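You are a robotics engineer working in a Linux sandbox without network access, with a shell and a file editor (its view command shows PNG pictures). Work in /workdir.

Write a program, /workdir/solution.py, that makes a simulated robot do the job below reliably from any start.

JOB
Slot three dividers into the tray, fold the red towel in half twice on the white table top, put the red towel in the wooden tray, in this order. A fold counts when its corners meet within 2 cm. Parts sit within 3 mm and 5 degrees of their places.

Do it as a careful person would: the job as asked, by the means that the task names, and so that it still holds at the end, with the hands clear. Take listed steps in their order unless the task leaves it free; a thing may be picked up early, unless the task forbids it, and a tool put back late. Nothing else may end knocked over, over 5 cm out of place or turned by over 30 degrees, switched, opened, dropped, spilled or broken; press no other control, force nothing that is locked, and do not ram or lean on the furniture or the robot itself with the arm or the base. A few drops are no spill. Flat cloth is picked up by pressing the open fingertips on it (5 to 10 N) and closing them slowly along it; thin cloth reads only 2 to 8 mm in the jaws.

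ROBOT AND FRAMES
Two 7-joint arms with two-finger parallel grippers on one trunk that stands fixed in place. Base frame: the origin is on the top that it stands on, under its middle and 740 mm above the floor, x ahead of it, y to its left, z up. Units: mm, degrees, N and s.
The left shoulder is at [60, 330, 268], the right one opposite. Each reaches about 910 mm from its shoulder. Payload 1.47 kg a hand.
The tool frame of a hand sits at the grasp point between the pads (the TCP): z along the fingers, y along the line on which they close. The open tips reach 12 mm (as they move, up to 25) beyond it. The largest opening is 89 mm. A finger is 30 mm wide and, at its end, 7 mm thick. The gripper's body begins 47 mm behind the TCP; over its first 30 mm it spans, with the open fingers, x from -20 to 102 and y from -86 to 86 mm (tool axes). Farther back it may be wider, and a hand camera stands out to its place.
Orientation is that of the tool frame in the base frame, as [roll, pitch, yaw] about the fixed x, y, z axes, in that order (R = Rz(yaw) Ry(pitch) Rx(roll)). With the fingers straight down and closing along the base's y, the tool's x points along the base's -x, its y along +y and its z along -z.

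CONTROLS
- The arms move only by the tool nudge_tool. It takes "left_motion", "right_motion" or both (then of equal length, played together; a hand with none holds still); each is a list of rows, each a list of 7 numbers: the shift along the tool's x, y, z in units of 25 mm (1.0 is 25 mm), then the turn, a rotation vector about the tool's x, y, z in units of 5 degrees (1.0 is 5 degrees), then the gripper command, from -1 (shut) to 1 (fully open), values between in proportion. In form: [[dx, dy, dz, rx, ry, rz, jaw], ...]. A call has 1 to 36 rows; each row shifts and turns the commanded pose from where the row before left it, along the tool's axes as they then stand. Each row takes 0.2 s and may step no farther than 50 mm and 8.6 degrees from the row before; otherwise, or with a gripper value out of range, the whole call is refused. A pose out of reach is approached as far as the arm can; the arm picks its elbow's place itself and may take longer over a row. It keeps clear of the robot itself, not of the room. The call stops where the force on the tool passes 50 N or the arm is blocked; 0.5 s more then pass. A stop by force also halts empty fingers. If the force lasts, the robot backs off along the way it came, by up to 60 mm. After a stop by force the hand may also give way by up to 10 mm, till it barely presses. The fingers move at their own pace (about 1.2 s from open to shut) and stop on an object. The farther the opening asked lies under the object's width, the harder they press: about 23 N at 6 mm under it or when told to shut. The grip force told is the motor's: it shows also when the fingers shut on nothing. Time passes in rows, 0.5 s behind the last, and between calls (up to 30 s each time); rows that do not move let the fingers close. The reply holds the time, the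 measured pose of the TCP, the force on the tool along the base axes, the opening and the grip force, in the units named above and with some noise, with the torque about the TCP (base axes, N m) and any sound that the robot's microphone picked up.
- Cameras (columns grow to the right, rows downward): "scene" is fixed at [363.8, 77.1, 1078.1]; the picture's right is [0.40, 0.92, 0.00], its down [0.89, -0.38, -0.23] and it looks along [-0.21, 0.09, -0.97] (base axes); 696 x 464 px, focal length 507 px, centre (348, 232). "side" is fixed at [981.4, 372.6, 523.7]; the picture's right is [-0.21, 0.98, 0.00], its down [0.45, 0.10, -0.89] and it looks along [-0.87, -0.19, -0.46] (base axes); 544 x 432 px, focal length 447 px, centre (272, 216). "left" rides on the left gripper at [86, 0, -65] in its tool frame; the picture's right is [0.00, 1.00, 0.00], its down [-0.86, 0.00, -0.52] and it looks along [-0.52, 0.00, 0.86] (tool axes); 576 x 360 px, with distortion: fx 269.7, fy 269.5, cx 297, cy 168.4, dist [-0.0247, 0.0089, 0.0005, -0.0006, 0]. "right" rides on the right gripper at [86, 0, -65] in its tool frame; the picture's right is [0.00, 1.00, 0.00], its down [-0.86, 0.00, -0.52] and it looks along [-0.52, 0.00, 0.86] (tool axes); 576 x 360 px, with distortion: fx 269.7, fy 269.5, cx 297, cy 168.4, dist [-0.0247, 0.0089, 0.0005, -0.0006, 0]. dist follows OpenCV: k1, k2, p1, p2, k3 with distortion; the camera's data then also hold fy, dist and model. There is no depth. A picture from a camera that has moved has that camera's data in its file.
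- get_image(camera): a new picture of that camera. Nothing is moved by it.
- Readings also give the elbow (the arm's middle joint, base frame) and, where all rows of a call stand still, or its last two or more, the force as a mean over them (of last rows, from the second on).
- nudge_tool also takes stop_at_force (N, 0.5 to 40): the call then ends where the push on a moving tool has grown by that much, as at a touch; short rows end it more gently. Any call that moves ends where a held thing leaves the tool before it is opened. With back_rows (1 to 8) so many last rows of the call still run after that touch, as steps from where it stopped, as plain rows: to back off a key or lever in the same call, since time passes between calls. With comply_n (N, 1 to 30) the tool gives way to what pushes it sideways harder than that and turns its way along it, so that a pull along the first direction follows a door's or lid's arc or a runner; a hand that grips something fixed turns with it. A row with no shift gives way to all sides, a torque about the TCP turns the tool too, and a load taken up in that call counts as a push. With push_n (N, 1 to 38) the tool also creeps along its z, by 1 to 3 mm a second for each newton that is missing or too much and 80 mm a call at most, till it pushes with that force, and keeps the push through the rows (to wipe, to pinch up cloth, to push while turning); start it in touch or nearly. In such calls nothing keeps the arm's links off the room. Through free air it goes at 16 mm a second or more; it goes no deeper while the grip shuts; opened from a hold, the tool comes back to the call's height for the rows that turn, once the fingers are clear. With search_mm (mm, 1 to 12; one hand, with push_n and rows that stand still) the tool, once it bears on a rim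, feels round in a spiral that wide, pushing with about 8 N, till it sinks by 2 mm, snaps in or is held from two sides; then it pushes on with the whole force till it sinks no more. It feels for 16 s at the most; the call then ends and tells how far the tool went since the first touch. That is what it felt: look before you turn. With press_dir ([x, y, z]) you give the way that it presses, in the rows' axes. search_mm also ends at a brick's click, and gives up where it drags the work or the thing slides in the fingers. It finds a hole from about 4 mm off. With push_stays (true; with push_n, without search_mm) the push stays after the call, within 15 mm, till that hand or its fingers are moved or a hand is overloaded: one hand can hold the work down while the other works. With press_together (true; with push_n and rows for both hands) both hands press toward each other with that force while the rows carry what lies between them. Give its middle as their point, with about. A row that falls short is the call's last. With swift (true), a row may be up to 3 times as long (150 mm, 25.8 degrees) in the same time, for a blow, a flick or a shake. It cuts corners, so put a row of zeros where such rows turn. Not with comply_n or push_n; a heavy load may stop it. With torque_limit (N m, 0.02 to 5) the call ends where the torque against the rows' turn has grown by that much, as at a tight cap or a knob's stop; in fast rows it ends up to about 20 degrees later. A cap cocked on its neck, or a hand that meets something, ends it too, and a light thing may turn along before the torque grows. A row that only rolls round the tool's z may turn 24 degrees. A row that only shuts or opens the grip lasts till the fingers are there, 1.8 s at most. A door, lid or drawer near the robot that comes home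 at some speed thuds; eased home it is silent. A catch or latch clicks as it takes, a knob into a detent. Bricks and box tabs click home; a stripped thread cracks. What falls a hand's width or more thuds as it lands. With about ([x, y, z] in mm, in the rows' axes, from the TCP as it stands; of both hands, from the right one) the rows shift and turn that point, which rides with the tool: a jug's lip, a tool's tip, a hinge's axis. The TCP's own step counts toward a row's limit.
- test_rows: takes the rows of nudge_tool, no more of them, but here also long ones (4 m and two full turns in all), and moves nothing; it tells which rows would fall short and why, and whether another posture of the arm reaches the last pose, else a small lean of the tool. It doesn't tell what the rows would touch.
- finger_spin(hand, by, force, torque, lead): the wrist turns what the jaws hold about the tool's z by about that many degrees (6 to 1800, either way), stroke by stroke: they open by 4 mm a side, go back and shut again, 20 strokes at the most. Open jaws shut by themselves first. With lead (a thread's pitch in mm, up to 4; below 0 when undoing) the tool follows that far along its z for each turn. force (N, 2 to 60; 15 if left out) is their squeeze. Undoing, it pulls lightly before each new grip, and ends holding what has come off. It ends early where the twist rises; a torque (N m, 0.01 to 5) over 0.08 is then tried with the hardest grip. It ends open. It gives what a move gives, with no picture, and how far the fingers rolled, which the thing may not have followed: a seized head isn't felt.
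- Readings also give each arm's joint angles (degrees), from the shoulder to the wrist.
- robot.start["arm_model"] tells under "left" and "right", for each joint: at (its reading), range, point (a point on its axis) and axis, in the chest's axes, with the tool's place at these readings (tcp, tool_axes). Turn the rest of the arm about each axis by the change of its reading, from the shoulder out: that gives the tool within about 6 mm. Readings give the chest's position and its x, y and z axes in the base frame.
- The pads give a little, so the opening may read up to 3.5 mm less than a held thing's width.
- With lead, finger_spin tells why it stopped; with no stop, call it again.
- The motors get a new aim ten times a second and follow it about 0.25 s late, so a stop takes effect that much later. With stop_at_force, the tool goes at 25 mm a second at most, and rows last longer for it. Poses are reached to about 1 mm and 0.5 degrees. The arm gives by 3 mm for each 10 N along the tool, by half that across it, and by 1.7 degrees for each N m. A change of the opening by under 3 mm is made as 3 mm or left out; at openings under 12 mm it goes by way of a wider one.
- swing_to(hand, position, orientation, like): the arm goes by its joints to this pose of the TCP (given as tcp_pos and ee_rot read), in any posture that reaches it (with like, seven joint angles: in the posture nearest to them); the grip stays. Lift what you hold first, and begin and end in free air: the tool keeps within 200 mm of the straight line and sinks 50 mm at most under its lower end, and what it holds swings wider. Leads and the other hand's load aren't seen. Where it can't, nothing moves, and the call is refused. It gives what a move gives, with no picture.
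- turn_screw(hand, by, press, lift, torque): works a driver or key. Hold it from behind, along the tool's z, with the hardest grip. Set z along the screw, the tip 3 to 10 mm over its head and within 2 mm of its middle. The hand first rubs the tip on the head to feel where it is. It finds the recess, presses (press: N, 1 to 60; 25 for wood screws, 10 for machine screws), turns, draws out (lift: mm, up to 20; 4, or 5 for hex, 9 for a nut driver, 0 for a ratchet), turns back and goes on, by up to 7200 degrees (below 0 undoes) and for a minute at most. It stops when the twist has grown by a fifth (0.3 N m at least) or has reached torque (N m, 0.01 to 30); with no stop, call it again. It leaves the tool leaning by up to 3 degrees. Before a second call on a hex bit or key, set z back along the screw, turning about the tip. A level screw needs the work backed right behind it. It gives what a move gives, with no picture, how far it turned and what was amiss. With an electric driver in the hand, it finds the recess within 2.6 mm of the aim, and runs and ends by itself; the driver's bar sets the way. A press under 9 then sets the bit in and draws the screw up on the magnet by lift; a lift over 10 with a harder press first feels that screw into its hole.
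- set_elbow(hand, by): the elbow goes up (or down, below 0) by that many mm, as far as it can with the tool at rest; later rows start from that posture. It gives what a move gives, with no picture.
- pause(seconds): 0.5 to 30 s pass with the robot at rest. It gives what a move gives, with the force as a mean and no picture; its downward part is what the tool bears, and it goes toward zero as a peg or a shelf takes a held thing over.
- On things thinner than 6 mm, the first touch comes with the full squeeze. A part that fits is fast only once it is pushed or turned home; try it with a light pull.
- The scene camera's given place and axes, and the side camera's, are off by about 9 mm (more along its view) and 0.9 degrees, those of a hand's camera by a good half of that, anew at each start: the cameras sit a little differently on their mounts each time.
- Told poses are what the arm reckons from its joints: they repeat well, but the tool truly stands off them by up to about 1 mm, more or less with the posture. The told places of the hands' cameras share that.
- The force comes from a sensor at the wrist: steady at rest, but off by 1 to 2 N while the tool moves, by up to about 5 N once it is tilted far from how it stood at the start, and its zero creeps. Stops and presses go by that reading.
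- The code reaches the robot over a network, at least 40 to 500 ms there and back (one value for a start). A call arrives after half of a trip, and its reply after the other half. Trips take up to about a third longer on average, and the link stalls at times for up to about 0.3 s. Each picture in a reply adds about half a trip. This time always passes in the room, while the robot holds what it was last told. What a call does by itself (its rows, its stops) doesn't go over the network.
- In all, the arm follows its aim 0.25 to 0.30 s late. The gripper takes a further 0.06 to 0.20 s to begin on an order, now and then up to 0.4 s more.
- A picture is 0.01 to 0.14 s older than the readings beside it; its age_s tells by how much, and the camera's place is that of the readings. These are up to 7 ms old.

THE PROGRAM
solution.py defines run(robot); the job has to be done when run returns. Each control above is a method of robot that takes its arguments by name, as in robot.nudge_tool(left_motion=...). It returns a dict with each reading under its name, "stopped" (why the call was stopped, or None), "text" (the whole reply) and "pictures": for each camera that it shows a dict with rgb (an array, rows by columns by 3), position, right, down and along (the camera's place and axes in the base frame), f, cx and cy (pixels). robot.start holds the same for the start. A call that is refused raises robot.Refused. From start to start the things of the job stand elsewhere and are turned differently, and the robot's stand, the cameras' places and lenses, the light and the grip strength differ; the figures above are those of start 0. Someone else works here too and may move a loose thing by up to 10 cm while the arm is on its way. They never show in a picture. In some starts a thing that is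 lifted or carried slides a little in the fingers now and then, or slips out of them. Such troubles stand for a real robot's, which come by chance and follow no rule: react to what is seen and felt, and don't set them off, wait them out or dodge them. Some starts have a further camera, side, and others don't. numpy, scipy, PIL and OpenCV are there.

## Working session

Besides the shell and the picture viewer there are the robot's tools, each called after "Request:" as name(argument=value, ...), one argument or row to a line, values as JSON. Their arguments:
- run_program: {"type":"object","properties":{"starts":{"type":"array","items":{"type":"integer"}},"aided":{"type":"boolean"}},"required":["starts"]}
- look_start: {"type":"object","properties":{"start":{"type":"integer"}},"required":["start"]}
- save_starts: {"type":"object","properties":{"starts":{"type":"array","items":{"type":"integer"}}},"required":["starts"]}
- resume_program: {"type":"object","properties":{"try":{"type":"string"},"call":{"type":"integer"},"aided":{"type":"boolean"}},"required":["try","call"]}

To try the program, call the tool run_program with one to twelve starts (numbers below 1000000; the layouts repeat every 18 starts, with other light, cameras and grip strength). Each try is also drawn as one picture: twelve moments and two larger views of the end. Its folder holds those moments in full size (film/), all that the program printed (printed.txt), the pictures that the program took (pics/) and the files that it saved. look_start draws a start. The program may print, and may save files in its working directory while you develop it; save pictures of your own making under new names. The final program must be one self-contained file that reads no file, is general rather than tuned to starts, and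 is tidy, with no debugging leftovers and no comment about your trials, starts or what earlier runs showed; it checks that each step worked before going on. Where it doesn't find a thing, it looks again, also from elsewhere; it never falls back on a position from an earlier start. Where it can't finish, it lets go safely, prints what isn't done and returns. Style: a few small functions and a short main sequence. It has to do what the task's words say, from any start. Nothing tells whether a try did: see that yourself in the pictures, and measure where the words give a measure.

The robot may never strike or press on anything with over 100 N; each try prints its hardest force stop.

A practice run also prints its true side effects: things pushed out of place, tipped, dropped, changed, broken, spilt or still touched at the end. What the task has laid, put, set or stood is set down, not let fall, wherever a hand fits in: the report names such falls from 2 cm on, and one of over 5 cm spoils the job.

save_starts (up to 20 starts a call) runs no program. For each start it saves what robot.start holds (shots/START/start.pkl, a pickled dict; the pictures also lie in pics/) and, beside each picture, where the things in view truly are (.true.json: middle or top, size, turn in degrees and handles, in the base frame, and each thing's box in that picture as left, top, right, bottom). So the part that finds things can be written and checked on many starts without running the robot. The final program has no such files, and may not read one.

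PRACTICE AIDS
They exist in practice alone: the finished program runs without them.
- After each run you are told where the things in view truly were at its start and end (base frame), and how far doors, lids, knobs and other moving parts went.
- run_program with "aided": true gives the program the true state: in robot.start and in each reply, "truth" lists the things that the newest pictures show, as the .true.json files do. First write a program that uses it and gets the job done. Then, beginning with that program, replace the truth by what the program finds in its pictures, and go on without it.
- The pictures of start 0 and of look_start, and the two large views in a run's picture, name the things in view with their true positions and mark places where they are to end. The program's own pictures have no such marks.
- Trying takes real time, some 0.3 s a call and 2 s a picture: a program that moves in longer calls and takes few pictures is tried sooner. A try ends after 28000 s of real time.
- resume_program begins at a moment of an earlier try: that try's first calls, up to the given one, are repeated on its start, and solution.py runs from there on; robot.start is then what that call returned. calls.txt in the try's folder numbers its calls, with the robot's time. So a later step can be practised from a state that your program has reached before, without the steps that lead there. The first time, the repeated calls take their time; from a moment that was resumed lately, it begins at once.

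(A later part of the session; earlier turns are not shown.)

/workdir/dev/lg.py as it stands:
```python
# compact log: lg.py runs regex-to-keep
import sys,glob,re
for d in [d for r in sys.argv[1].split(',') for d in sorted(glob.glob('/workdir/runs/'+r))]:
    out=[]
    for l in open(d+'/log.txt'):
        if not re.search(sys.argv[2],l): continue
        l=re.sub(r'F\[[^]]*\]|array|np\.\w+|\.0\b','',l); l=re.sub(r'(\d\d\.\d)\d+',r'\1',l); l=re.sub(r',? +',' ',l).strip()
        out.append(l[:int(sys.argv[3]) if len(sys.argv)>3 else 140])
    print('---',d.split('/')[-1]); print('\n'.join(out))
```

Request:
run_program(
  starts=[14,6,3,8,7,13],
  aided=true,
)

```text
start 14: the program ran to its end; ended at 490 s after 294 calls; force stops 0; side effects: none; picture: runs/055_start14/film.png
truly, at the start (base frame, mm): tray divider middle [76.0, 220.0, 30.0], turned 23.0 degrees; tray divider middle [92.0, 183.0, 30.0], turned 23.0 degrees; tray divider middle [107.0, 146.0, 30.0], turned 23.0 degrees; red towel middle [225.0, -77.0, 20.0], its own corners [[122.0, -147.0, 1.0], [220.0, -180.0, 4.0], [356.0, -34.0, 1.0], [181.0, 56.0, 1.0]], 29% lying open; white table top top [300.0, -200.0, 0.0], turned -90.0 degrees; wooden tray top [126.0, -550.0, 6.0], turned -90.0 degrees; wooden tray middle [178.0, -550.0, 20.0], turned -90.0 degrees
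truly, at the end (base frame, mm): tray divider middle [76.0, 219.0, 30.0], turned 23.0 degrees; tray divider middle [290.0, -550.0, 30.0], turned -90.0 degrees; tray divider middle [325.0, -550.0, 30.0], turned -90.0 degrees; red towel middle [225.0, -77.0, 20.0], its own corners [[122.0, -147.0, 1.0], [220.0, -180.0, 4.0], [356.0, -34.0, 1.0], [181.0, 56.0, 1.0]], 29% lying open; white table top top [300.0, -200.0, 0.0], turned -90.0 degrees; wooden tray top [125.0, -550.0, 6.0], turned -90.0 degrees; slotted block middle [92.0, 183.0, 11.0], turned 23.0 degrees
crashed

start 6: the program ran to its end; ended at 184 s after 96 calls; force stops 0; side effects: none; picture: runs/055_start6/film.png
truly, at the start (base frame, mm): tray divider middle [153.0, 223.0, 30.0], turned 21.0 degrees; tray divider middle [167.0, 185.0, 30.0], turned 21.0 degrees; tray divider middle [182.0, 148.0, 30.0], turned 21.0 degrees; red towel middle [271.0, -126.0, 20.0], its own corners [[185.0, -196.0, 1.0], [287.0, -238.0, 3.0], [398.0, -54.0, 1.0], [226.0, -36.0, 1.0]], 22% lying open; white table top top [300.0, -200.0, 0.0], turned -90.0 degrees; wooden tray top [126.0, -550.0, 6.0], turned -90.0 degrees; wooden tray middle [178.0, -550.0, 20.0], turned -90.0 degrees
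truly, at the end (base frame, mm): tray divider middle [256.0, -552.0, 30.0], turned -90.0 degrees; tray divider middle [292.0, -552.0, 30.0], turned -90.0 degrees; tray divider middle [327.0, -552.0, 30.0], turned -90.0 degrees; red towel middle [271.0, -126.0, 20.0], its own corners [[185.0, -196.0, 1.0], [287.0, -238.0, 3.0], [398.0, -54.0, 1.0], [226.0, -36.0, 1.0]], 22% lying open; white table top top [300.0, -200.0, 0.0], turned -90.0 degrees; wooden tray top [126.0, -552.0, 6.0], turned -90.0 degrees; wooden tray middle [179.0, -552.0, 20.0], turned -90.0 degrees

start 3: the program ran to its end; ended at 147 s after 80 calls; force stops 0; side effects: none; picture: runs/055_start3/film.png
truly, at the start (base frame, mm): tray divider middle [258.0, -259.0, 30.0], turned 168.0 degrees; tray divider middle [267.0, -220.0, 30.0], turned 168.0 degrees; tray divider middle [275.0, -181.0, 30.0], turned 168.0 degrees; red towel middle [214.0, 59.0, 20.0], its own corners [[311.0, 133.0, 1.0], [210.0, 167.0, 1.0], [68.0, -6.0, 1.0], [228.0, -105.0, 1.0]], 30% lying open; white table top top [100.0, 200.0, 0.0], turned 90.0 degrees; wooden tray top [274.0, 550.0, 6.0], turned 90.0 degrees; slotted block middle [267.0, -220.0, 11.0], turned 168.0 degrees; wooden tray middle [222.0, 550.0, 20.0], turned 90.0 degrees
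truly, at the end (base frame, mm): tray divider middle [145.0, 552.0, 30.0], turned -90.0 degrees; tray divider middle [110.0, 553.0, 30.0], turned -90.0 degrees; tray divider middle [75.0, 553.0, 30.0], turned -90.0 degrees; red towel middle [214.0, 59.0, 20.0], its own corners [[311.0, 133.0, 1.0], [210.0, 167.0, 1.0], [68.0, -6.0, 1.0], [228.0, -105.0, 1.0]], 30% lying open; white table top top [100.0, 200.0, 0.0], turned 90.0 degrees; wooden tray top [275.0, 552.0, 6.0], turned 90.0 degrees; wooden tray middle [223.0, 552.0, 20.0], turned 90.0 degrees

start 8: the program ran to its end; ended at 282 s after 162 calls; force stops 0; side effects: lt divider1 on the floor; picture: runs/055_start8/film.png
truly, at the start (base frame, mm): tray divider middle [262.0, -159.0, 30.0], turned 145.0 degrees; tray divider middle [284.0, -126.0, 30.0], turned 145.0 degrees; tray divider middle [307.0, -93.0, 30.0], turned 145.0 degrees; red towel middle [210.0, 162.0, 20.0], its own corners [[270.0, 258.0, 1.0], [165.0, 260.0, 3.0], [83.0, 53.0, 1.0], [297.0, 104.0, 1.0]], 28% lying open; white table top top [100.0, 200.0, 0.0], turned 90.0 degrees; wooden tray top [274.0, 550.0, 6.0], turned 90.0 degrees; wooden tray middle [222.0, 550.0, 20.0], turned 90.0 degrees; slotted block middle [284.0, -126.0, 11.0], turned 145.0 degrees
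truly, at the end (base frame, mm): tray divider middle [43.0, 711.0, 30.0], turned -92.0 degrees; tray divider middle [1133.0, -644.0, -737.0], turned 9.0 degrees; tray divider middle [8.0, 712.0, 30.0], turned -92.0 degrees; red towel middle [177.0, 217.0, 20.0], its own corners [[233.0, 325.0, 1.0], [131.0, 306.0, 1.0], [116.0, 40.0, 1.0], [233.0, 246.0, 9.0]], 24% lying open; white table top top [100.0, 200.0, 0.0], turned 90.0 degrees; wooden tray top [208.0, 704.0, 6.0], turned 88.0 degrees
crashed

start 7: the program ran to its end; ended at 227 s after 115 calls; force stops 0; side effects: none; picture: runs/055_start7/film.png
truly, at the start (base frame, mm): tray divider middle [302.0, 274.0, 30.0], turned -35.0 degrees; tray divider middle [279.0, 242.0, 30.0], turned -35.0 degrees; tray divider middle [256.0, 209.0, 30.0], turned -35.0 degrees; red towel middle [226.0, -143.0, 21.0], its own corners [[142.0, -225.0, 3.0], [247.0, -241.0, 1.0], [345.0, -54.0, 1.0], [189.0, 11.0, 1.0]], 26% lying open; white table top top [300.0, -200.0, 0.0], turned -90.0 degrees; wooden tray top [126.0, -550.0, 6.0], turned -90.0 degrees; wooden tray middle [178.0, -550.0, 20.0], turned -90.0 degrees
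truly, at the end (base frame, mm): tray divider middle [255.0, -550.0, 30.0], turned 90.0 degrees; tray divider middle [290.0, -551.0, 30.0], turned 90.0 degrees; tray divider middle [325.0, -550.0, 30.0], turned -90.0 degrees; red towel middle [226.0, -143.0, 21.0], its own corners [[142.0, -225.0, 3.0], [247.0, -241.0, 1.0], [345.0, -54.0, 1.0], [189.0, 11.0, 1.0]], 26% lying open; white table top top [300.0, -200.0, 0.0], turned -90.0 degrees; wooden tray top [125.0, -550.0, 6.0], turned -90.0 degrees; wooden tray middle [177.0, -550.0, 20.0], turned -90.0 degrees

start 13: the program ran to its end; ended at 146 s after 77 calls; force stops 0; side effects: none; picture: runs/055_start13/film.png
truly, at the start (base frame, mm): tray divider middle [318.0, -179.0, 30.0], turned -177.0 degrees; tray divider middle [315.0, -139.0, 30.0], turned -177.0 degrees; tray divider middle [313.0, -99.0, 30.0], turned -177.0 degrees; red towel middle [181.0, 156.0, 20.0], its own corners [[283.0, 217.0, 1.0], [199.0, 269.0, 1.0], [53.0, 121.0, 1.0], [138.0, 0.0, 1.0]], 26% lying open; white table top top [100.0, 200.0, 0.0], turned 90.0 degrees; wooden tray top [274.0, 550.0, 6.0], turned 90.0 degrees; wooden tray middle [222.0, 550.0, 20.0], turned 90.0 degrees; slotted block middle [315.0, -139.0, 11.0], turned -177.0 degrees
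truly, at the end (base frame, mm): tray divider middle [144.0, 551.0, 30.0], turned -90.0 degrees; tray divider middle [109.0, 550.0, 30.0], turned -90.0 degrees; tray divider middle [74.0, 550.0, 30.0], turned -90.0 degrees; red towel middle [181.0, 156.0, 20.0], its own corners [[283.0, 217.0, 1.0], [199.0, 269.0, 1.0], [53.0, 121.0, 1.0], [138.0, 0.0, 1.0]], 26% lying open; white table top top [100.0, 200.0, 0.0], turned 90.0 degrees; wooden tray top [274.0, 550.0, 6.0], turned 90.0 degrees; wooden tray middle [222.0, 550.0, 20.0], turned 90.0 degrees
```

```bash
cd /workdir; for s in 6 3 7 13; do echo "-- $s"; grep -E 'S down|SETBACK|^divider|STOP|REFUS|S hand' runs/055_start$s/log.txt | cut -c1-150 | sed 's/| l.*//; s/0\.[0-9]\{6,\}//' | paste -sd' ' | tr -s ' '; done; python3 dev/lg.py 055_start8 'S down|SETBACK|^divider|STOP|REFUS|S hand|S grip|true|ELBOW' 130 | head -60
```

```text
-- 6
divider [182.9 148.6 28.5] False right [211. 159.2 53.5 20.6 -0. -0. ] 30 S down 1.8 lever -0.03 t 57.8 call 29 divider [172.4 188.1 37.4] False right [200.5 198.7 62.5 20.8 0.1 -0. ] 30 STOP 86.8 stopped in row 5 (right hand): the held thing left the tool; the commanded pose is now the measured one SETBACK a divider was missed 86.8 45 divider [163.5 185.3 7.1] False right [191.5 196.1 32.1 20.9 0. -0. ] 30 S down -0.9 lever 0.12 t 129.6 call 66 REFUSED right [127. 217.9 170. 22. 20. 0. ] it found no way there; nothing moved divider [154.2 226. 27.8] False right [182.2 236.8 52.7 21.1 -0.2 0.1] 30 S down 1.3 lever -0.15 t 175.1 call 90 
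-- 3
divider [ 276.2 -181.3 28.6] False left [ 305.5 -187.6 53.6 -12. -0.1 -0. ] 30 STOP 46.5 stopped in row 14 (left hand): the arm was blocked; the commanded pose is now the measured one SETBACK a divider slipped or was out of reach 46.5 23 S down -0.9 lever -0.02 t 54.2 call 28 divider [ 268. -220.3 29. ] False left [ 297.4 -226.5 54. -12. 0. 0. ] 30 S down -1.0 lever 0.10 t 94.4 call 50 REFUSED left [ 230.7 -255.9 170. -12. 20. 0. ] it found no way there; nothing moved divider [ 259.6 -260.1 27.7] False left [ 289. -265.9 52.8 -11.9 0.1 -0.9] 30 S down -1.0 lever 0.06 t 138.1 call 74 
-- 7
divider [255.9 208.7 28.2] False right [280.4 191.5 53.2 -35.1 0.1 -0. ] 30 S down -0.6 lever -0.06 t 51.9 call 29 divider [278.6 241.2 27.9] False right [254.1 258.4 52.9 145. 0. 0. ] 30 S down -0.8 lever 0.13 t 96.2 call 51 divider [301.6 274.1 28.7] False right [277.1 291.3 53.7 145. 0. -0.1] 30 STOP 127.7 stopped in row 6 (right hand): the held thing left the tool; the commanded pose is now the measured one SETBACK a divider slipped or was out of reach 127.7 68 divider [330.1 199.4 18.8] True left [353.5 176.2 33.4 -47. -9.7 -5. ] 30 S handed t 188.8 call 98 S down -1.0 lever 0.11 t 219.3 call 109 
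-- 13
divider [313.2 -98.9 28.9] False left [343.2 -97.1 53.9 3.4 -0. -0. ] 30 S down -1.5 lever 0.23 t 53.6 call 27 divider [ 315. -138.9 28.7] False left [ 344.9 -137.2 53.7 3.2 -0. -0. ] 30 S down -1.2 lever -0.01 t 95.6 call 49 divider [ 317.7 -178.6 29.4] False left [ 347.6 -176.8 54.4 3.5 0. -0. ] 30 S down -1.2 lever 0.04 t 137.3 call 71 
--- 055_start8
divider [308.5 -93.5 27.9] 0.8045977011494253 False left [ 333.2 -110.5 52.9 -34.6 -0. -0. ] 30
true tray [262 -159 30] 145 0
true tray [284 -126 30] 145 0
true tray [307 -93 30] 145 0
S gripped t 36.1 call 20 | l [ 333 -111 52 -35 0 0] w5.9 | r [ 492 -488 440 -20 0 0] w88.8
true tray [74 551 114] -90 18 [-30.2 -0.2 30.4]
true wood [222 550 20] 90 0 [-48.6 147.1 123.6]
S down -1.2 lever 0.10 t 49.9 call 27 | l [ 73 586 56 90 -9 0] w5.9 | r [ 492 -488 440 -20 0 0] w88.8
divider [ 285.3 -125.8 28.5] 0.8793103448275862 False left [ 310. -142.8 53.4 -34.6 -0. 0. ] 30
true tray [262 -159 30] 145 0
true tray [284 -126 30] 145 0
true tray [74 551 30] -90 0
S gripped t 75.2 call 42 | l [ 310 -143 54 -34 0 0] w5.9 | r [ 492 -488 440 -20 0 0] w88.8
STOP 82.4 stopped in row 11 (left hand): the held thing left the tool; the commanded pose is now the measured one
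SETBACK a divider slipped or was out of reach 82.4 45
divider [284.6 394.8 27.5] 0.8730703259005146 True left [300.9 413.3 53.8 58.8 14. 9.4] 30
true tray [262 -159 30] 145 0
true tray [285 394 29] -124 99
true tray [74 551 30] -90 0
true wood [222 550 20] 90 0
S gripped t 106.3 call 62 | l [302 414 56 59 14 9] w47.9 | r [ 492 -488 440 -20 0 0] w88.8
S handed t 132.7 call 72 | l [270 1 151 180 -1 45] w47.9 | r [365 -32 153 -1 0 45] w5.9
S handed t 170.9 call 86 | l [366 0 181 0 0 0] w0 | r [268 -2 146 179 1 0] w5.9
SETBACK a divider was missed by the other hand 170.9 86
REFUSED right [ 461.8 -193.2 293. 79.7 0.5 0.1] it found no way there; nothing moved
REFUSED left [381.7 415.6 214.9 45. 5.9 0. ] it found no way there; nothing moved
ELBOW nudge_tool left [-196 480.1 300.1] [-156 91 139 151 -53 111 77]
STOP 180.5 stopped in row 22 (left hand): the arm was blocked; the commanded pose is now the measured one
ELBOW swing_to left [-200 468.9 311] [-158 89 139 152 -52 109 76]
ELBOW swing_to left [-200 468.9 311] [-158 89 139 152 -52 109 76]
divider [ 262.2 -158.8 28.7] 0.8390804597701149 False left [ 286.8 -175.9 53.7 -34.7 -0. -0. ] 30
true tray [262 -159 30] 145 0
true tray [433 -465 410] -20 176
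true tray [74 551 30] -90 0
S gripped t 206.1 call 104 | l [ 287 -176 54 -35 0 0] w5.9 | r [ 492 -487 440 -20 0 0] w5.9
ELBOW nudge_tool left [-162.9 212.9 426.7] [-35 -64 -42 169 -48 66 49]
SETBACK the tray was lost from view 214.4 108
ELBOW nudge_tool left [-163.1 214 426.8] [-35 -64 -43 168 -47 66 49]
SETBACK the tray was lost from view 215.7 110
ELBOW nudge_tool left [-162 213 427] [-35 -64 -42 169 -47 66 49]
SETBACK the tray was lost from view 216.9 112
ELBOW nudge_tool left [-162 213 427] [-35 -64 -42 169 -47 66 49]
SETBACK the tray was lost from view 218.1 114
ELBOW nudge_tool left [-163.1 211.8 426.9] [-36 -65 -43 168 -47 66 49]
SETBACK the tray was lost from view 219.3 116
ELBOW nudge_tool left [-163 213 427.1] [-35 -64 -42 168 -47 66 49]
SETBACK the tray was lost from view 220.5 118
ELBOW nudge_tool left [-163 211.1 426] [-36 -65 -42 169 -47 66 49]
SETBACK the tray was lost from view 221.7 120
ELBOW nudge_tool left [-161.8 212 426.8] [-36 -65 -42 169 -47 66 49]
SETBACK the tray was lost from view 222.9 122
ELBOW nudge_tool left [-162.1 213.1 428] [-35 -64 -43 168 -47 66 49]
SETBACK the tray was lost from view 224.2 124
ELBOW nudge_tool left [-165.8 210.9 421] [-35 -66 -43 169 -48 67 49]
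true tray [43 710 94] -92 20 [-37.2 0.7 50.3]
true tray [433 -465 410] -20 176 [-1122.5 425.8 -473.1]
true wood [156 706 20] 88 0 [-50.8 114.2 122.3]
S down -2.4 lever -0.16 t 235.2 call 133 | l [ 45 756 74 88 -10 1] w5.9 | r [ 492 -487 440 -20 0 0] w5.9
SETBACK no further divider is in view 282.2 162
```

View /workdir/runs/055_start8/film.png

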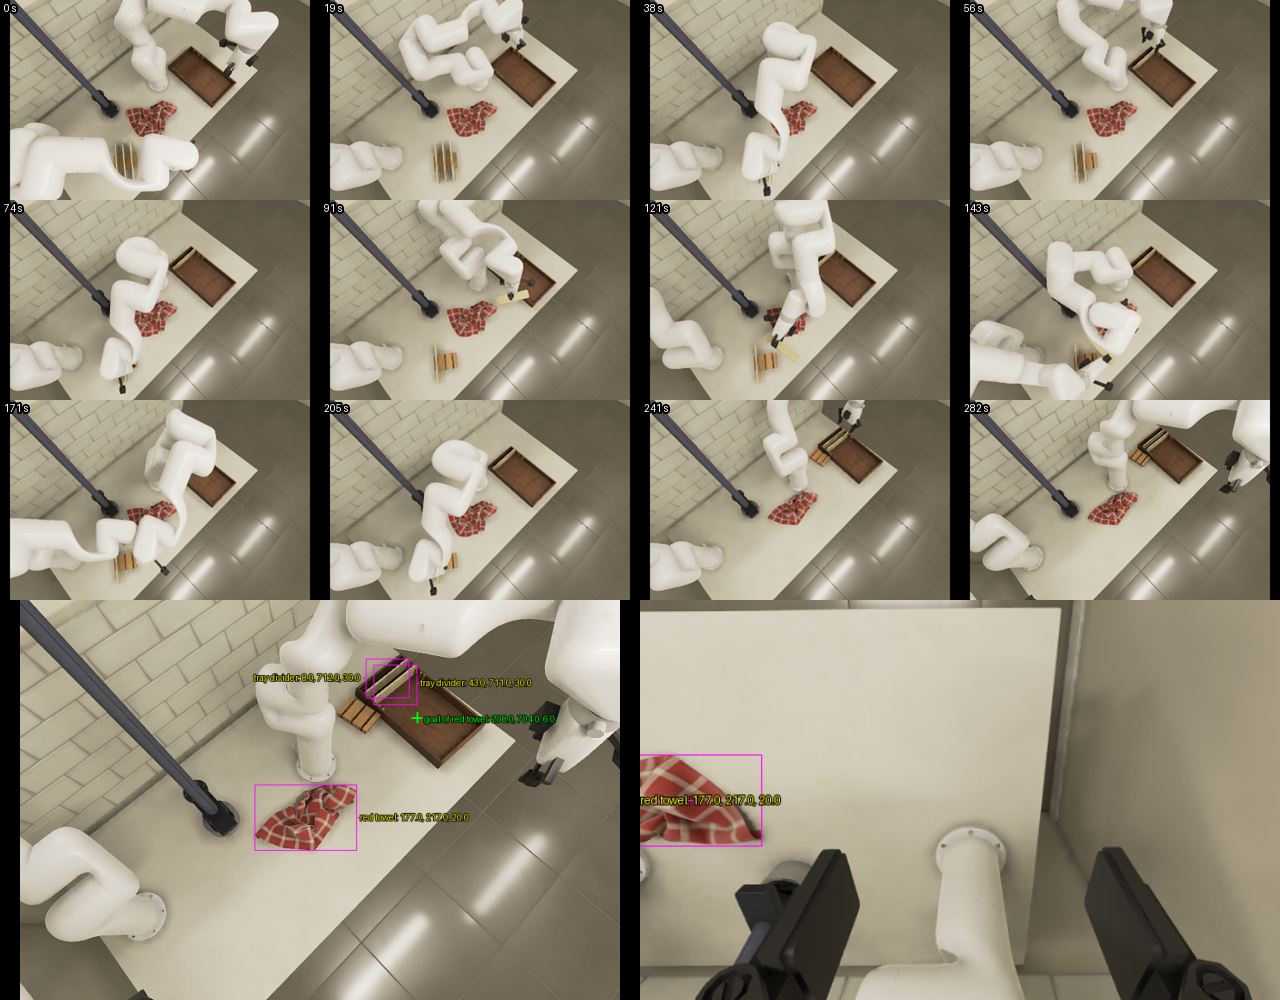

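```bash
cd /workdir; cat dev/mk.sh; wc -l dev/*.py | tail -40; cat dev/lib1.py
```

```text
#!/bin/bash
cd /workdir; cat dev/lib1.py dev/cam.py dev/tv.py dev/dv.py dev/dbg.py $(for f in "$@"; do echo dev/$f.py; done) > solution.py; python3 -m py_compile solution.py && python3 -m pyflakes solution.py 2>/dev/null | grep undefined
    15 dev/t11.py
    15 dev/t12.py
     4 dev/t13.py
    20 dev/t14.py
     7 dev/t15.py
     6 dev/t16.py
    69 dev/t2.py
    43 dev/t3.py
    23 dev/t4.py
    14 dev/t5.py
    31 dev/t6.py
    16 dev/t7.py
     9 dev/t8.py
    13 dev/t9.py
    21 dev/tc.py
   335 dev/tow.py
   110 dev/tow0.py
   270 dev/tow1.py
   246 dev/tow2.py
   136 dev/tv.py
    88 dev/tv_old.py
    72 dev/vis0.py
    86 dev/vis1.py
    25 dev/x1.py
    37 dev/x10.py
    16 dev/x11.py
    20 dev/x12.py
    16 dev/x13.py
    19 dev/x14.py
     7 dev/x15.py
    19 dev/x2.py
    23 dev/x3.py
    46 dev/x4.py
    14 dev/x5.py
    27 dev/x6.py
     7 dev/x7.py
    19 dev/x8.py
    25 dev/x9.py
    23 dev/xl.py
  3451 total
from collections import namedtuple
from functools import cached_property
from itertools import chain, product

import numpy as np
import cv2
from scipy.ndimage import gaussian_filter1d, map_coordinates, minimum_filter1d
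from scipy.optimize import least_squares
from scipy.spatial.transform import Rotation

HANDS = ('left', 'right')
SHOULDER = {'left': np.array([60., 330.]), 'right': np.array([60., -330.])}
OTHER = {'left': 'right', 'right': 'left'}
SIDE = {'left': 1, 'right': -1}
OPEN = 89.


class Setback(Exception):
    """A step that didn't work out."""


def need(condition, otherwise):
    if not condition:
        raise Setback(otherwise)


def wrap(angle, period=360.):
    return (angle + period / 2) % period - period / 2


def heading_near(line, heading):
    """Of a line's two ways, the one nearer to a heading."""
    return heading + wrap(line - heading, 180)


def bearing(v):
    return np.degrees(np.arctan2(v[1], v[0]))


def unit(angle):
    return np.array([np.cos(np.radians(angle)), np.sin(np.radians(angle))])


def quadrant(angle):
    """A way and the way to its left, as columns."""
    return unit(angle + np.array([0, 90]))


def attitude(heading, pitch=0., roll=0.):
    """Tool axes: fingers down, camera side toward `heading`, fingers swung that way by `pitch` and to its left by `roll`."""
    return Rotation.from_euler('ZXY', [heading, 180 + roll, pitch], degrees=True).as_matrix()


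def angles_of(axes):
    heading, roll, pitch = Rotation.from_matrix(axes @ attitude(0)).as_euler('ZXY', degrees=True)
    return np.array([heading, -pitch, roll])


def full(pose):
    return np.r_[pose, 0., 0.][:6]


def lean(hand, point):
    """Outward tilt of the tool for points that an upright tool doesn't reach."""
    v = point[:2] - SHOULDER[hand]
    beyond = max(0., np.hypot(np.hypot(*v) - 76, point[2] - 22) - 625)
    within = max(0., np.interp(point[2], [40, 160], [215, 290]) - np.hypot(*v)) * min(1., 1.3 * unit(bearing(v))[0] ** 2)
    return Rotation.from_rotvec(np.r_[unit(bearing(v) - 90), 0] * (.28 * beyond - .2 * within), degrees=True).as_matrix()


def tool_axes(hand, pose):
    return lean(hand, pose) @ attitude(*pose[3:])


def pose_of(hand, point, axes):
    return np.r_[point, angles_of(lean(hand, point).T @ axes)]


class Rig:
    def __init__(self, robot):
        self.robot, self.state = robot, robot.start
        self.jaw = {hand: OPEN for hand in HANDS}
        self.mount = {}

    def call(self, name, **args):
        reply = getattr(self.robot, name)(**args)
        if 't' in reply:
            self.state = reply
        return reply

    def read(self, hand, what):
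        return np.array(self.state[f'{hand}_{what}'], float)

    def holds(self, hand):
        return self.jaw[hand] == 0 and self.read(hand, 'gripper_width') > .45

    def holders(self):
        return [hand for hand in HANDS if self.holds(hand)]

    def axes(self, hand):
        return Rotation.from_euler('xyz', self.read(hand, 'ee_rot'), degrees=True).as_matrix()

    def pose(self, hand):
        """[x, y, z, heading, pitch, roll]"""
        return pose_of(hand, self.read(hand, 'tcp_pos'), self.axes(hand))

    def polar(self, hand, pose):
        v = pose[:2] - SHOULDER[hand]
        return np.array([np.hypot(*v), bearing(v), pose[2], wrap(pose[3] - bearing(v)), *pose[4:]])

    def path(self, hand, goal, arc, n):
        a, b = self.polar(hand, self.pose(hand)), self.polar(hand, goal)
        s = np.linspace(0, 1, n + 1)[:, None]
        q = a + (b - a) * s
        xy = SHOULDER[hand] + q[:, :1] * unit(q[:, 1]).T if arc else self.pose(hand)[:2] * (1 - s) + goal[:2] * s
        return np.c_[xy, q[:, 2], q[:, 1] + q[:, 3], q[:, 4:]]

    def follow(self, paths, **options):
        """Run the hands through lists of poses, in step."""
        frames = {hand: [(self.read(hand, 'tcp_pos'), self.axes(hand))] + [(pose[:3], tool_axes(hand, pose)) for pose in path]
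                  for hand, path in paths.items()}
        legs = [[(q - p, R, Rotation.from_matrix(R.T @ Q).as_rotvec(degrees=True)) for (p, R), (q, Q) in zip(f, f[1:])]
                for f in frames.values()]
        rows = []
        for leg in zip(*legs):
            n = int(max(max(np.linalg.norm(shift) / 49, np.linalg.norm(spin) / 8.4) for shift, _, spin in leg)) + 1
            rows += [[np.r_[shift @ R @ turn(spin * i / n) / 25 / n, spin / 5 / n, 2 * self.jaw[hand] / OPEN - 1].tolist()
                      for hand, (shift, R, spin) in zip(paths, leg)] for i in range(n)]
        for i in range(0, len(rows), 36):
            motions = {f'{hand}_motion': list(motion) for hand, motion in zip(paths, zip(*rows[i:i + 36]))}
            stopped = self.call('nudge_tool', **motions, **options)['stopped']
            if stopped:
                return stopped

    def move(self, goals, step=45., arc=False, **options):
        """Move hands to their goals together, straight or round their shoulders; tells whether they got there."""
        goals = {hand: full(goal) for hand, goal in goals.items()}
        for _ in range(3):
            legs = np.concatenate([np.diff(self.path(hand, goal, arc, 20), axis=0) for hand, goal in goals.items()])
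            n = int(20 * max(np.linalg.norm(legs[:, :3], axis=1).max() / step, np.abs(legs[:, 3:]).sum(1).max() / 7.5)) + 1
            holding = self.holders()
            stopped = self.follow({hand: self.path(hand, goal, arc, n)[1:] for hand, goal in goals.items()}, **options)
            if not stopped or 'left the tool' not in stopped or self.holders() != holding:
                break
        return not stopped and all(np.linalg.norm(self.pose(hand)[:3] - goal[:3]) < 15 for hand, goal in goals.items())

    def shift(self, hand, z, step=30., **options):
        pose = self.pose(hand)
        pose[2] = z
        return self.move({hand: pose}, step, **options)

    def posture(self, hand, pose):
        """Joint angles for a pose, with the elbow in the upright plane through the shoulder."""
        model = self.robot.start['arm_model'][hand]
        points, axes = np.array(model['point']), np.array(model['axis'])
        target = pose[:3] - self.robot.start['chest position']

        def miss(free):
            turns = Rotation.from_rotvec(axes * (np.insert(free, 2, 0) - model['at'])[:, None], degrees=True).as_matrix()
            p, R = np.array(model['tcp']), np.array(model['tool_axes']).T
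            for point, turn in zip(points[::-1], turns[::-1]):
                p, R = point + turn @ (p - point), turn @ R
            return np.r_[p - target, 100 * (R - tool_axes(hand, pose)).ravel()]

        sign = -axes[0, 2]
        _, azimuth, _, twist = self.polar(hand, pose)[:4]
        return np.insert(least_squares(miss, [-sign * azimuth, -10, 130, 0, 60, sign * twist]).x, 2, 0)

    def swing(self, hand, goal, spin=0.):
        """Go to a pose by the joints, or straight in from the free middle; `spin` turns the shoulder under an upright upper arm."""
        def reached(pose):
            angles = Rotation.from_matrix(tool_axes(hand, pose)).as_euler('xyz', degrees=True)
            like = self.posture(hand, pose) + spin * np.array([1, 0, -1, 0, 0, 0, 0])
            try:
                return self.call('swing_to', hand=hand, position=pose[:3].tolist(), orientation=angles.tolist(), like=like.tolist())
            except self.robot.Refused as e:
                log('REFUSED', hand, pose, e) #D
                return None

        goal = full(goal)
        sweep = abs(self.polar(hand, goal)[1] - self.polar(hand, self.pose(hand))[1])
        if not all(map(reached, self.path(hand, goal, True, int(sweep // 70) + 1)[1:])):
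            if goal[1] * SIDE[hand] < 0:
                reached(np.r_[270, .35 * goal[1], max(goal[2], 170), goal[3:]])
            self.move({hand: goal}, arc=goal[1] * SIDE[hand] > 0)

    def grip(self, openings, rows=1, **options):
        motions = {}
        for hand, opening in openings.items():
            steps = np.linspace(self.jaw[hand], opening, rows + 1)[1:]
            motions[f'{hand}_motion'] = [[0.] * 6 + [float(2 * s / OPEN - 1)] for s in steps]
            self.jaw[hand] = opening
        return self.call('nudge_tool', **motions, **options)['stopped']

    def picture(self, hand):
        data = self.call('get_image', camera=hand)['pictures'][hand]
        if hand not in self.mount:
            self.mount[hand] = find_mount([self.robot.start['pictures'][hand], data])[0]
        tool, mount = np.array([data['right'], data['down'], data['along']]).T @ LENS_AXES, self.mount[hand]
        return Picture(data, self.read(hand, 'tcp_pos') + tool @ (LENS_AT + mount[:3]), LENS_AXES @ (tool @ turn(mount[3:])).T)

    def look(self, hand, spot, height, heading=0., pitch=12.):
        """Picture from `height` above `spot`, between the open fingers."""
        if self.jaw[hand] != OPEN:
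            self.grip({hand: OPEN})
        self.swing(hand, [*(np.r_[spot[:2], height] - attitude(heading, pitch) @ LENS_AT), heading, pitch])
        return self.picture(hand)

    def park(self, hand):
        self.swing(hand, [*(SHOULDER[hand] + 300 * unit(30 * SIDE[hand])), 400, 0, 10])

    def stand_clear(self, hand):
        """Park with the upper arm upright, which leaves the most room beside the arm's foot."""
        pose = [*(SHOULDER[hand] + 460 * unit(20 * SIDE[hand])), 440, 20 * SIDE[hand]]
        if np.linalg.norm(self.pose(hand)[:3] - pose[:3]) > 10:
            self.swing(hand, pose, 85 * SIDE[hand])
```

```bash
cd /workdir; cat dev/div.py; cat dev/x15.py; cat dev/dbg.py
```

```text
# ---------------------------------------------------------------- handling the dividers
# `side` is 1 where the tray stands on the left and -1 where it stands on the right.
def lookouts(rig, side):
    """Pictures from high up that cover the table between them."""
    near, far = HANDS[::side]
    for hand, x, y in ((near, 390, -40), (near, 380, 330), (near, 330, 620), (near, 520, 100), (far, 390, -330)):
        rig.stand_clear(OTHER[hand])
        yield rig.look(hand, [x, y * side], 450)


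def find_tray(rig):
    for x in (400, 330, 480):
        for hand in HANDS:
            tray = see_tray(rig.look(hand, [x, 480 * SIDE[hand]], 500))
            if tray:
                return see_tray(rig.look(hand, tray.middle + [0, 60 * SIDE[hand]], 420, 90 * SIDE[hand])) or tray
    raise Setback('the tray is not in view')


def inspect_tray(rig, tray):
    """The tray as it stands now, the dividers that are seated in it by their slots, and the picture."""
    side = int(np.sign(tray.middle[1]))
    for height in (330, 450):
        above = in_slot(tray, SLOTS[1]).middle + in_slot(tray, 0).axes @ [60, 0, 0]
        pic = rig.look(HANDS[::side][0], above, height, 90 * side)
        seen = see_tray(pic, tray)
        if seen and np.linalg.norm(seen.middle - tray.middle) < 25:
            return seen, {slot: in_slot(seen, slot) for slot in SLOTS if is_seated(pic, in_slot(seen, slot))}, pic
        tray = seen or tray
    return inspect_tray(rig, find_tray(rig))


def grasps(hands, divider, down):
    """Ways to take a divider, with its axis `down` along the fingers, as (hand, pose, offset from its middle); the best first."""
    found = []
    for offset, hand, way in product((30, 60), hands, (1, -1)):
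        x, z = divider.axes[:, 0] * way, divider.axes[:, down] * -np.sign(divider.axes[2, down])
        tcp = divider.middle + offset * x - (25 if down == 2 else 20) * z
        pose, camera = pose_of(hand, tcp, np.c_[x, np.cross(z, x), z]), (tcp + 105 * x)[:2]
        own, other = tcp[:2] - SHOULDER[hand], tcp[:2] - SHOULDER[OTHER[hand]]
        twist = abs(wrap(pose[3] - bearing(own)))
        room = min(0, np.hypot(*own) - 215, 700 - np.hypot(*own), np.hypot(*other) - 148, np.hypot(*tcp[:2]) - 140, 2 * (145 - twist),
                   *[np.linalg.norm(camera - post) - 105 for post in (0, *SHOULDER.values())])
        found.append((hands.index(hand) + offset / 100 + twist / 1000 - room, hand, pose, offset))
    return [grasp[1:] for grasp in sorted(found, key=lambda grasp: grasp[0])]


def locate_divider(rig, side, patch, seated):
    """Look at a divider from right above it, and from both sides too if it doesn't stand upright."""
    near, far = HANDS[::side]
    hand = near if np.linalg.norm(patch[0] - SHOULDER[near]) < 720 else far
    rig.stand_clear(OTHER[hand])

    def view(across):
        ahead = wrap(heading, 180) if np.linalg.norm(spot - SHOULDER[hand]) > 300 else heading_near(heading, bearing(spot - SHOULDER[hand]))
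        return rig.look(hand, spot + quadrant(ahead) @ [30, across], 260, ahead, 20)

    for _ in range(3):
        spot, heading, _ = patch
        pic = view(0)
        patch = spot_divider(pic, spot, 260, seated, .004) or spot_divider(pic, spot, 260, seated)
        need(patch, 'a divider was lost from view')
        if np.linalg.norm(patch[0] - spot) < 12 and abs(wrap(patch[1] - heading, 180)) < 15:
            break
    spot, heading, width = patch
    if width < 25:
        return fit_divider([pic], np.r_[spot, 30], attitude(heading), (14, 7, 3, 2), [.02, .05, .1, 9, 3, .05, .1])
    pics = [pic, view(70), view(-70)]
    fits = [fit_divider(pics, pic.hit(pic.project(np.r_[spot, 30]), z)[0], attitude(heading, 0, roll), (22, 12, 6, 3, 2), [.02] * 6 + [9])
            for z in (5, 30, 55) for roll in (-45, 0, 45, 90)]
    return max(fits, key=lambda fit: fit.share)


def backed(pose, distance):
    return np.r_[pose[:3] - distance * attitude(*pose[3:])[:, 2], pose[3:]]


def bring(rig, hand, *poses, arc=False):
    for pose in poses:
        need(rig.move({hand: pose}, 35, arc) and rig.holds(hand), 'a divider slipped or was out of reach')


def hand_over(rig, giver, offset, by_edges):
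    """Pass a divider to the other hand, which takes it by its faces at the free end."""
    taker, roll = OTHER[giver], 45 * by_edges * SIDE[giver]
    rig.park(taker)
    bring(rig, giver, [300, 0, 150, rig.pose(giver)[3]], [270, 0, 150, 180, 0, roll])
    axes = attitude(0, 0, roll)
    middle = np.array([270, 0, 150]) + attitude(180, 0, roll) @ [-offset, 0, 20 if by_edges else 25]
    pose = np.r_[middle + axes @ [95 - offset, 0, -25], 0, 0, roll]
    rig.grip({taker: 44})
    rig.swing(taker, backed(pose, 80) + [40, 0, 0, 0, 0, 0])
    rig.move({taker: backed(pose, 60)})
    rig.move({taker: pose}, 15, stop_at_force=8)
    rig.grip({taker: 0})
    show(rig, 'handed') #D
    need(rig.holds(taker), 'a divider was missed by the other hand')
    rig.grip({giver: 70 if by_edges else 40})
    rig.move({giver: backed(rig.pose(giver), 70)}, 25)
    rig.move({giver: [280, 200 * SIDE[giver], 300, 130 * SIDE[giver]]})
    rig.stand_clear(giver)
    return 95 - offset


def fetch_divider(rig, side, pic, seated):
    """Get a divider that isn't seated into the hand on the tray's side, upright and held by its faces."""
    near, far = HANDS[::side]
    patches = (spot_divider(pic, pic.hit([[297, 168]], 30)[0, :2], 460, seated) for pic in chain([pic], lookouts(rig, side)))
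    patch = next(filter(None, patches), None)
    need(patch, 'no further divider is in view')
    divider = locate_divider(rig, side, patch, seated)
    flat = abs(divider.axes[2, 1]) > .7
    hand, pose, offset = grasps([far, near] if flat else [near, far], divider, 1 if flat else 2)[0]
    log('divider', divider.middle, divider.share, flat, hand, pose, offset); dv(rig) #D
    if hand == far:
        rig.stand_clear(near)
    rig.jaw[hand] = 64 if flat else 26
    rig.swing(hand, backed(pose, 90))
    rig.move({hand: backed(pose, 40)}, 25)
    rig.move({hand: backed(pose, -3 * flat)}, 5 if flat else 12, stop_at_force=3 if flat else 6)
    if flat:
        rig.move({hand: backed(rig.pose(hand), 3)})
    rig.grip({hand: 0})
    show(rig, 'gripped') #D
    if abs(rig.read(hand, 'gripper_width') - (47 if flat else 6)) > 4:
        rig.grip({hand: 64 if flat else 26})
    rig.shift(hand, 150, 20)
    need(rig.holds(hand), 'a divider was missed')
    while flat or hand == far:
        hand, offset, flat = OTHER[hand], hand_over(rig, hand, offset, flat), False


def insert_divider(rig, tray, slot):
    """Lower the held divider into a slot; where it lands on a rim or rib, lift it, look again and try a little to the side."""
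    side = int(np.sign(tray.middle[1]))
    hand = HANDS[::side][0]
    if rig.pose(hand)[1] * side < 200:
        bring(rig, hand, [320, 230 * side, 150, 20 * side])
    lever = 0
    for along, across in ((0, 0), (0, 0), (1.5, 0), (0, 1.7), (0, -1.7), (3, 0), (1.5, 3), (1.5, -3)):
        for _ in range(3):
            place, known = in_slot(tray, slot), tray
            bring(rig, hand, [*(place.middle + place.axes @ [26, 0, -120]), bearing(place.axes[:, 0]), 10], arc=True)
            pic = rig.picture(hand)
            tray = see_tray(pic, known)
            need(tray, 'the tray was lost from view')
            if np.linalg.norm(tray.middle - known.middle) < 10:
                break
        tcp, axes, place = rig.read(hand, 'tcp_pos'), rig.axes(hand), in_slot(tray, slot)
        held = held_divider(pic, tcp, axes)
        log('held', axes.T @ (held.middle - tcp), Rotation.from_matrix(axes.T @ held.axes).as_rotvec(degrees=True), held.share, 'place', place.middle); dv(rig, hand) #D
        back = place.axes @ held.axes.T
        seat = place.middle + place.axes @ [-along * np.sign(lever), across, 0] + back @ (tcp - held.middle)
        above, below = (pose_of(hand, seat + [0, 0, z], back @ axes) for z in (44, -4))
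        bring(rig, hand, above, above)
        log('above', rig.pose(hand) - above) #D
        before = rig.read(hand, 'wrist_torque')
        rig.move({hand: below}, 4, stop_at_force=10)
        lever = (rig.read(hand, 'wrist_torque') - before) @ place.axes[:, 1]
        show(rig, 'down %.1f lever %.2f' % (rig.pose(hand)[2] - seat[2], lever)) #D
        if rig.pose(hand)[2] < seat[2] + 8 or not rig.holds(hand):
            break
        rig.move({hand: above}, 15)
    else:
        raise Setback('a divider did not go into its slot')
    rig.grip({hand: 22})
    rig.shift(hand, 150, 20)


def slot_dividers(rig, tray):
    """Fill the tray's slots; gives the tray as it stands then."""
    side = int(np.sign(tray.middle[1]))
    near, far = HANDS[::side]
    for _ in range(14):
        if not rig.holds(near):
            rig.shift(near, max(150, rig.pose(near)[2]))
            rig.stand_clear(far)
            tray, seated, pic = inspect_tray(rig, tray)
            if len(seated) == len(SLOTS):
                return tray
        try:
            if not rig.holds(near):
                fetch_divider(rig, side, pic, list(seated.values()))
            insert_divider(rig, tray, next(slot for slot in SLOTS if slot not in seated))
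        except Setback as setback:
            trouble = setback
            log('SETBACK', setback, rig.state['t'], _C[0]) #D
    raise trouble
@guarded
def run(robot):
    rig = Rig(robot); rig.truth = robot.start.get('truth', [])
    for hand in sorted(HANDS, key=lambda h: -SIDE[h] * rig.pose(h)[1]):
        rig.park(hand)
    tray = find_tray(rig); log('TRAY', tray)
    tray = slot_dividers(rig, tray); log('DONE', tray, rig.state['t'])


import pickle, json, time, sys
np.set_printoptions(precision=1, suppress=True, linewidth=200)
_LOG = open('log.txt', 'w'); _N = [0]; _C = [0]
np.set_printoptions(legacy='1.25')
def log(*a): print(*a, file=_LOG, flush=True)
def things(rig, name): return [t for t in getattr(rig, 'truth', []) if t['name'] == name]
def tw(rig, tag=''):
    t = things(rig, 'red towel')
    log('  T', tag, 't', rig.state['t'], 'call', _C[0], t and (np.array(t[0]['own_corners']).astype(int).tolist(), t[0]['lies_open'], t[0]['top_z']))
_picture = Rig.picture
def _saved(rig, hand, tag=None):
    pic = _picture(rig, hand); _N[0] += 1
    f = sys._getframe(1)
    while f.f_code.co_name in ('look', 'view', 'survey', '<dictcomp>', '<listcomp>'): f = f.f_back
    tag = tag or f.f_code.co_name.replace('_', '')
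    pickle.dump({**rig.state, 'pictures': {hand: pic.data}, 'truth': getattr(rig, 'truth', []), 'place': (pic.position, pic.axes)}, open(f'snap_{_N[0]:03d}_{hand}_{tag}.pkl', 'wb'))
    log('  P', _N[0], tag, 'call', _C[0]) if any(k in tag for k in ('tray', 'divider', 'lookouts')) else tw(rig, f'#{_N[0]} {tag}')
    return pic
Rig.picture = _saved
def show(rig, tag=''):
    log('  S', tag, 't', rig.state['t'], 'call', _C[0], *[f"| {h[0]} {rig.pose(h).round().astype(int)} F{rig.state[h+'_wrist_force']} w{rig.state[h+'_gripper_width']}" for h in HANDS], (rig.state['stopped'] or '')[:60])
def resumed(robot):
    g = Rig(robot); start = int(__import__('os').getcwd().split('start')[-1])
    S0 = pickle.load(open(f'/workdir/shots/{start}/start.pkl', 'rb'))
    robot.start['arm_model'] = S0['arm_model']
    g.mount = {h: find_mount([S0['pictures'][h]])[0] for h in HANDS}
    g.jaw = {h: (0 if g.read(h, 'grasp_force') > 5 else float(g.read(h, 'gripper_width'))) for h in HANDS}
    return g
_call = Rig.call
def _logged(self, name, **args):
    _C[0] += 1
    r = _call(self, name, **args)
    if 'truth' in r: self.truth = r['truth']
    for h in HANDS:
        if h + '_elbow' in r and r[h + '_elbow'][0] < -160: log('ELBOW', name, h, r[h + '_elbow'], [int(v) for v in r[h + '_joint angles']])
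    if r.get('stopped') and 'as was asked' not in r['stopped']: log('STOP', r.get('t'), r['stopped'][:150])
    for line in r.get('text', '').split('\n'):
        if ('short' in line or 'out of reach' in line) and name != 'get_image': log('SHORT', r.get('t'), line[:200])
    return r
Rig.call = _logged
def truth(g, tag):
    r = g.call('get_image', camera='scene'); _N[0] += 1
    pickle.dump({**g.state, **r}, open(f'snap_{_N[0]:03d}_scene_{tag}.pkl', 'wb'))
    tw(g, f'#{_N[0]} {tag}'); t = things(g, 'red towel')
    return np.array(t[0]['own_corners']) if t else None
def guarded(f):
    def run(robot):
        try: f(robot)
        except Exception:
            import traceback; log(traceback.format_exc()[-1500:]); print('crashed')
    return run
START = int(__import__('os').getcwd().split('start')[-1]) if 'start' in __import__('os').getcwd() else -1
def variant():
    n = json.load(open('/workdir/dev/var.json')); json.dump(n + 1, open('/workdir/dev/var.json', 'w')); log('VARIANT', n)
    return n
def dv(rig, hand=None):
    for t in things(rig, 'tray divider') + [t for t in things(rig, 'wooden tray') if 'centre' in t]:
        if hand and t['name'] == 'tray divider' and t['centre'][2] < 60: continue
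        log('   true', t['name'][:4], t['centre'], t['yaw'], t['tilt'], hand and t['name'] == 'tray divider' and rig.axes(hand).T @ (t['centre'] - rig.read(hand, 'tcp_pos')) or '' if False else (rig.axes(hand).T @ (t['centre'] - rig.read(hand, 'tcp_pos')) if hand else ''))
```

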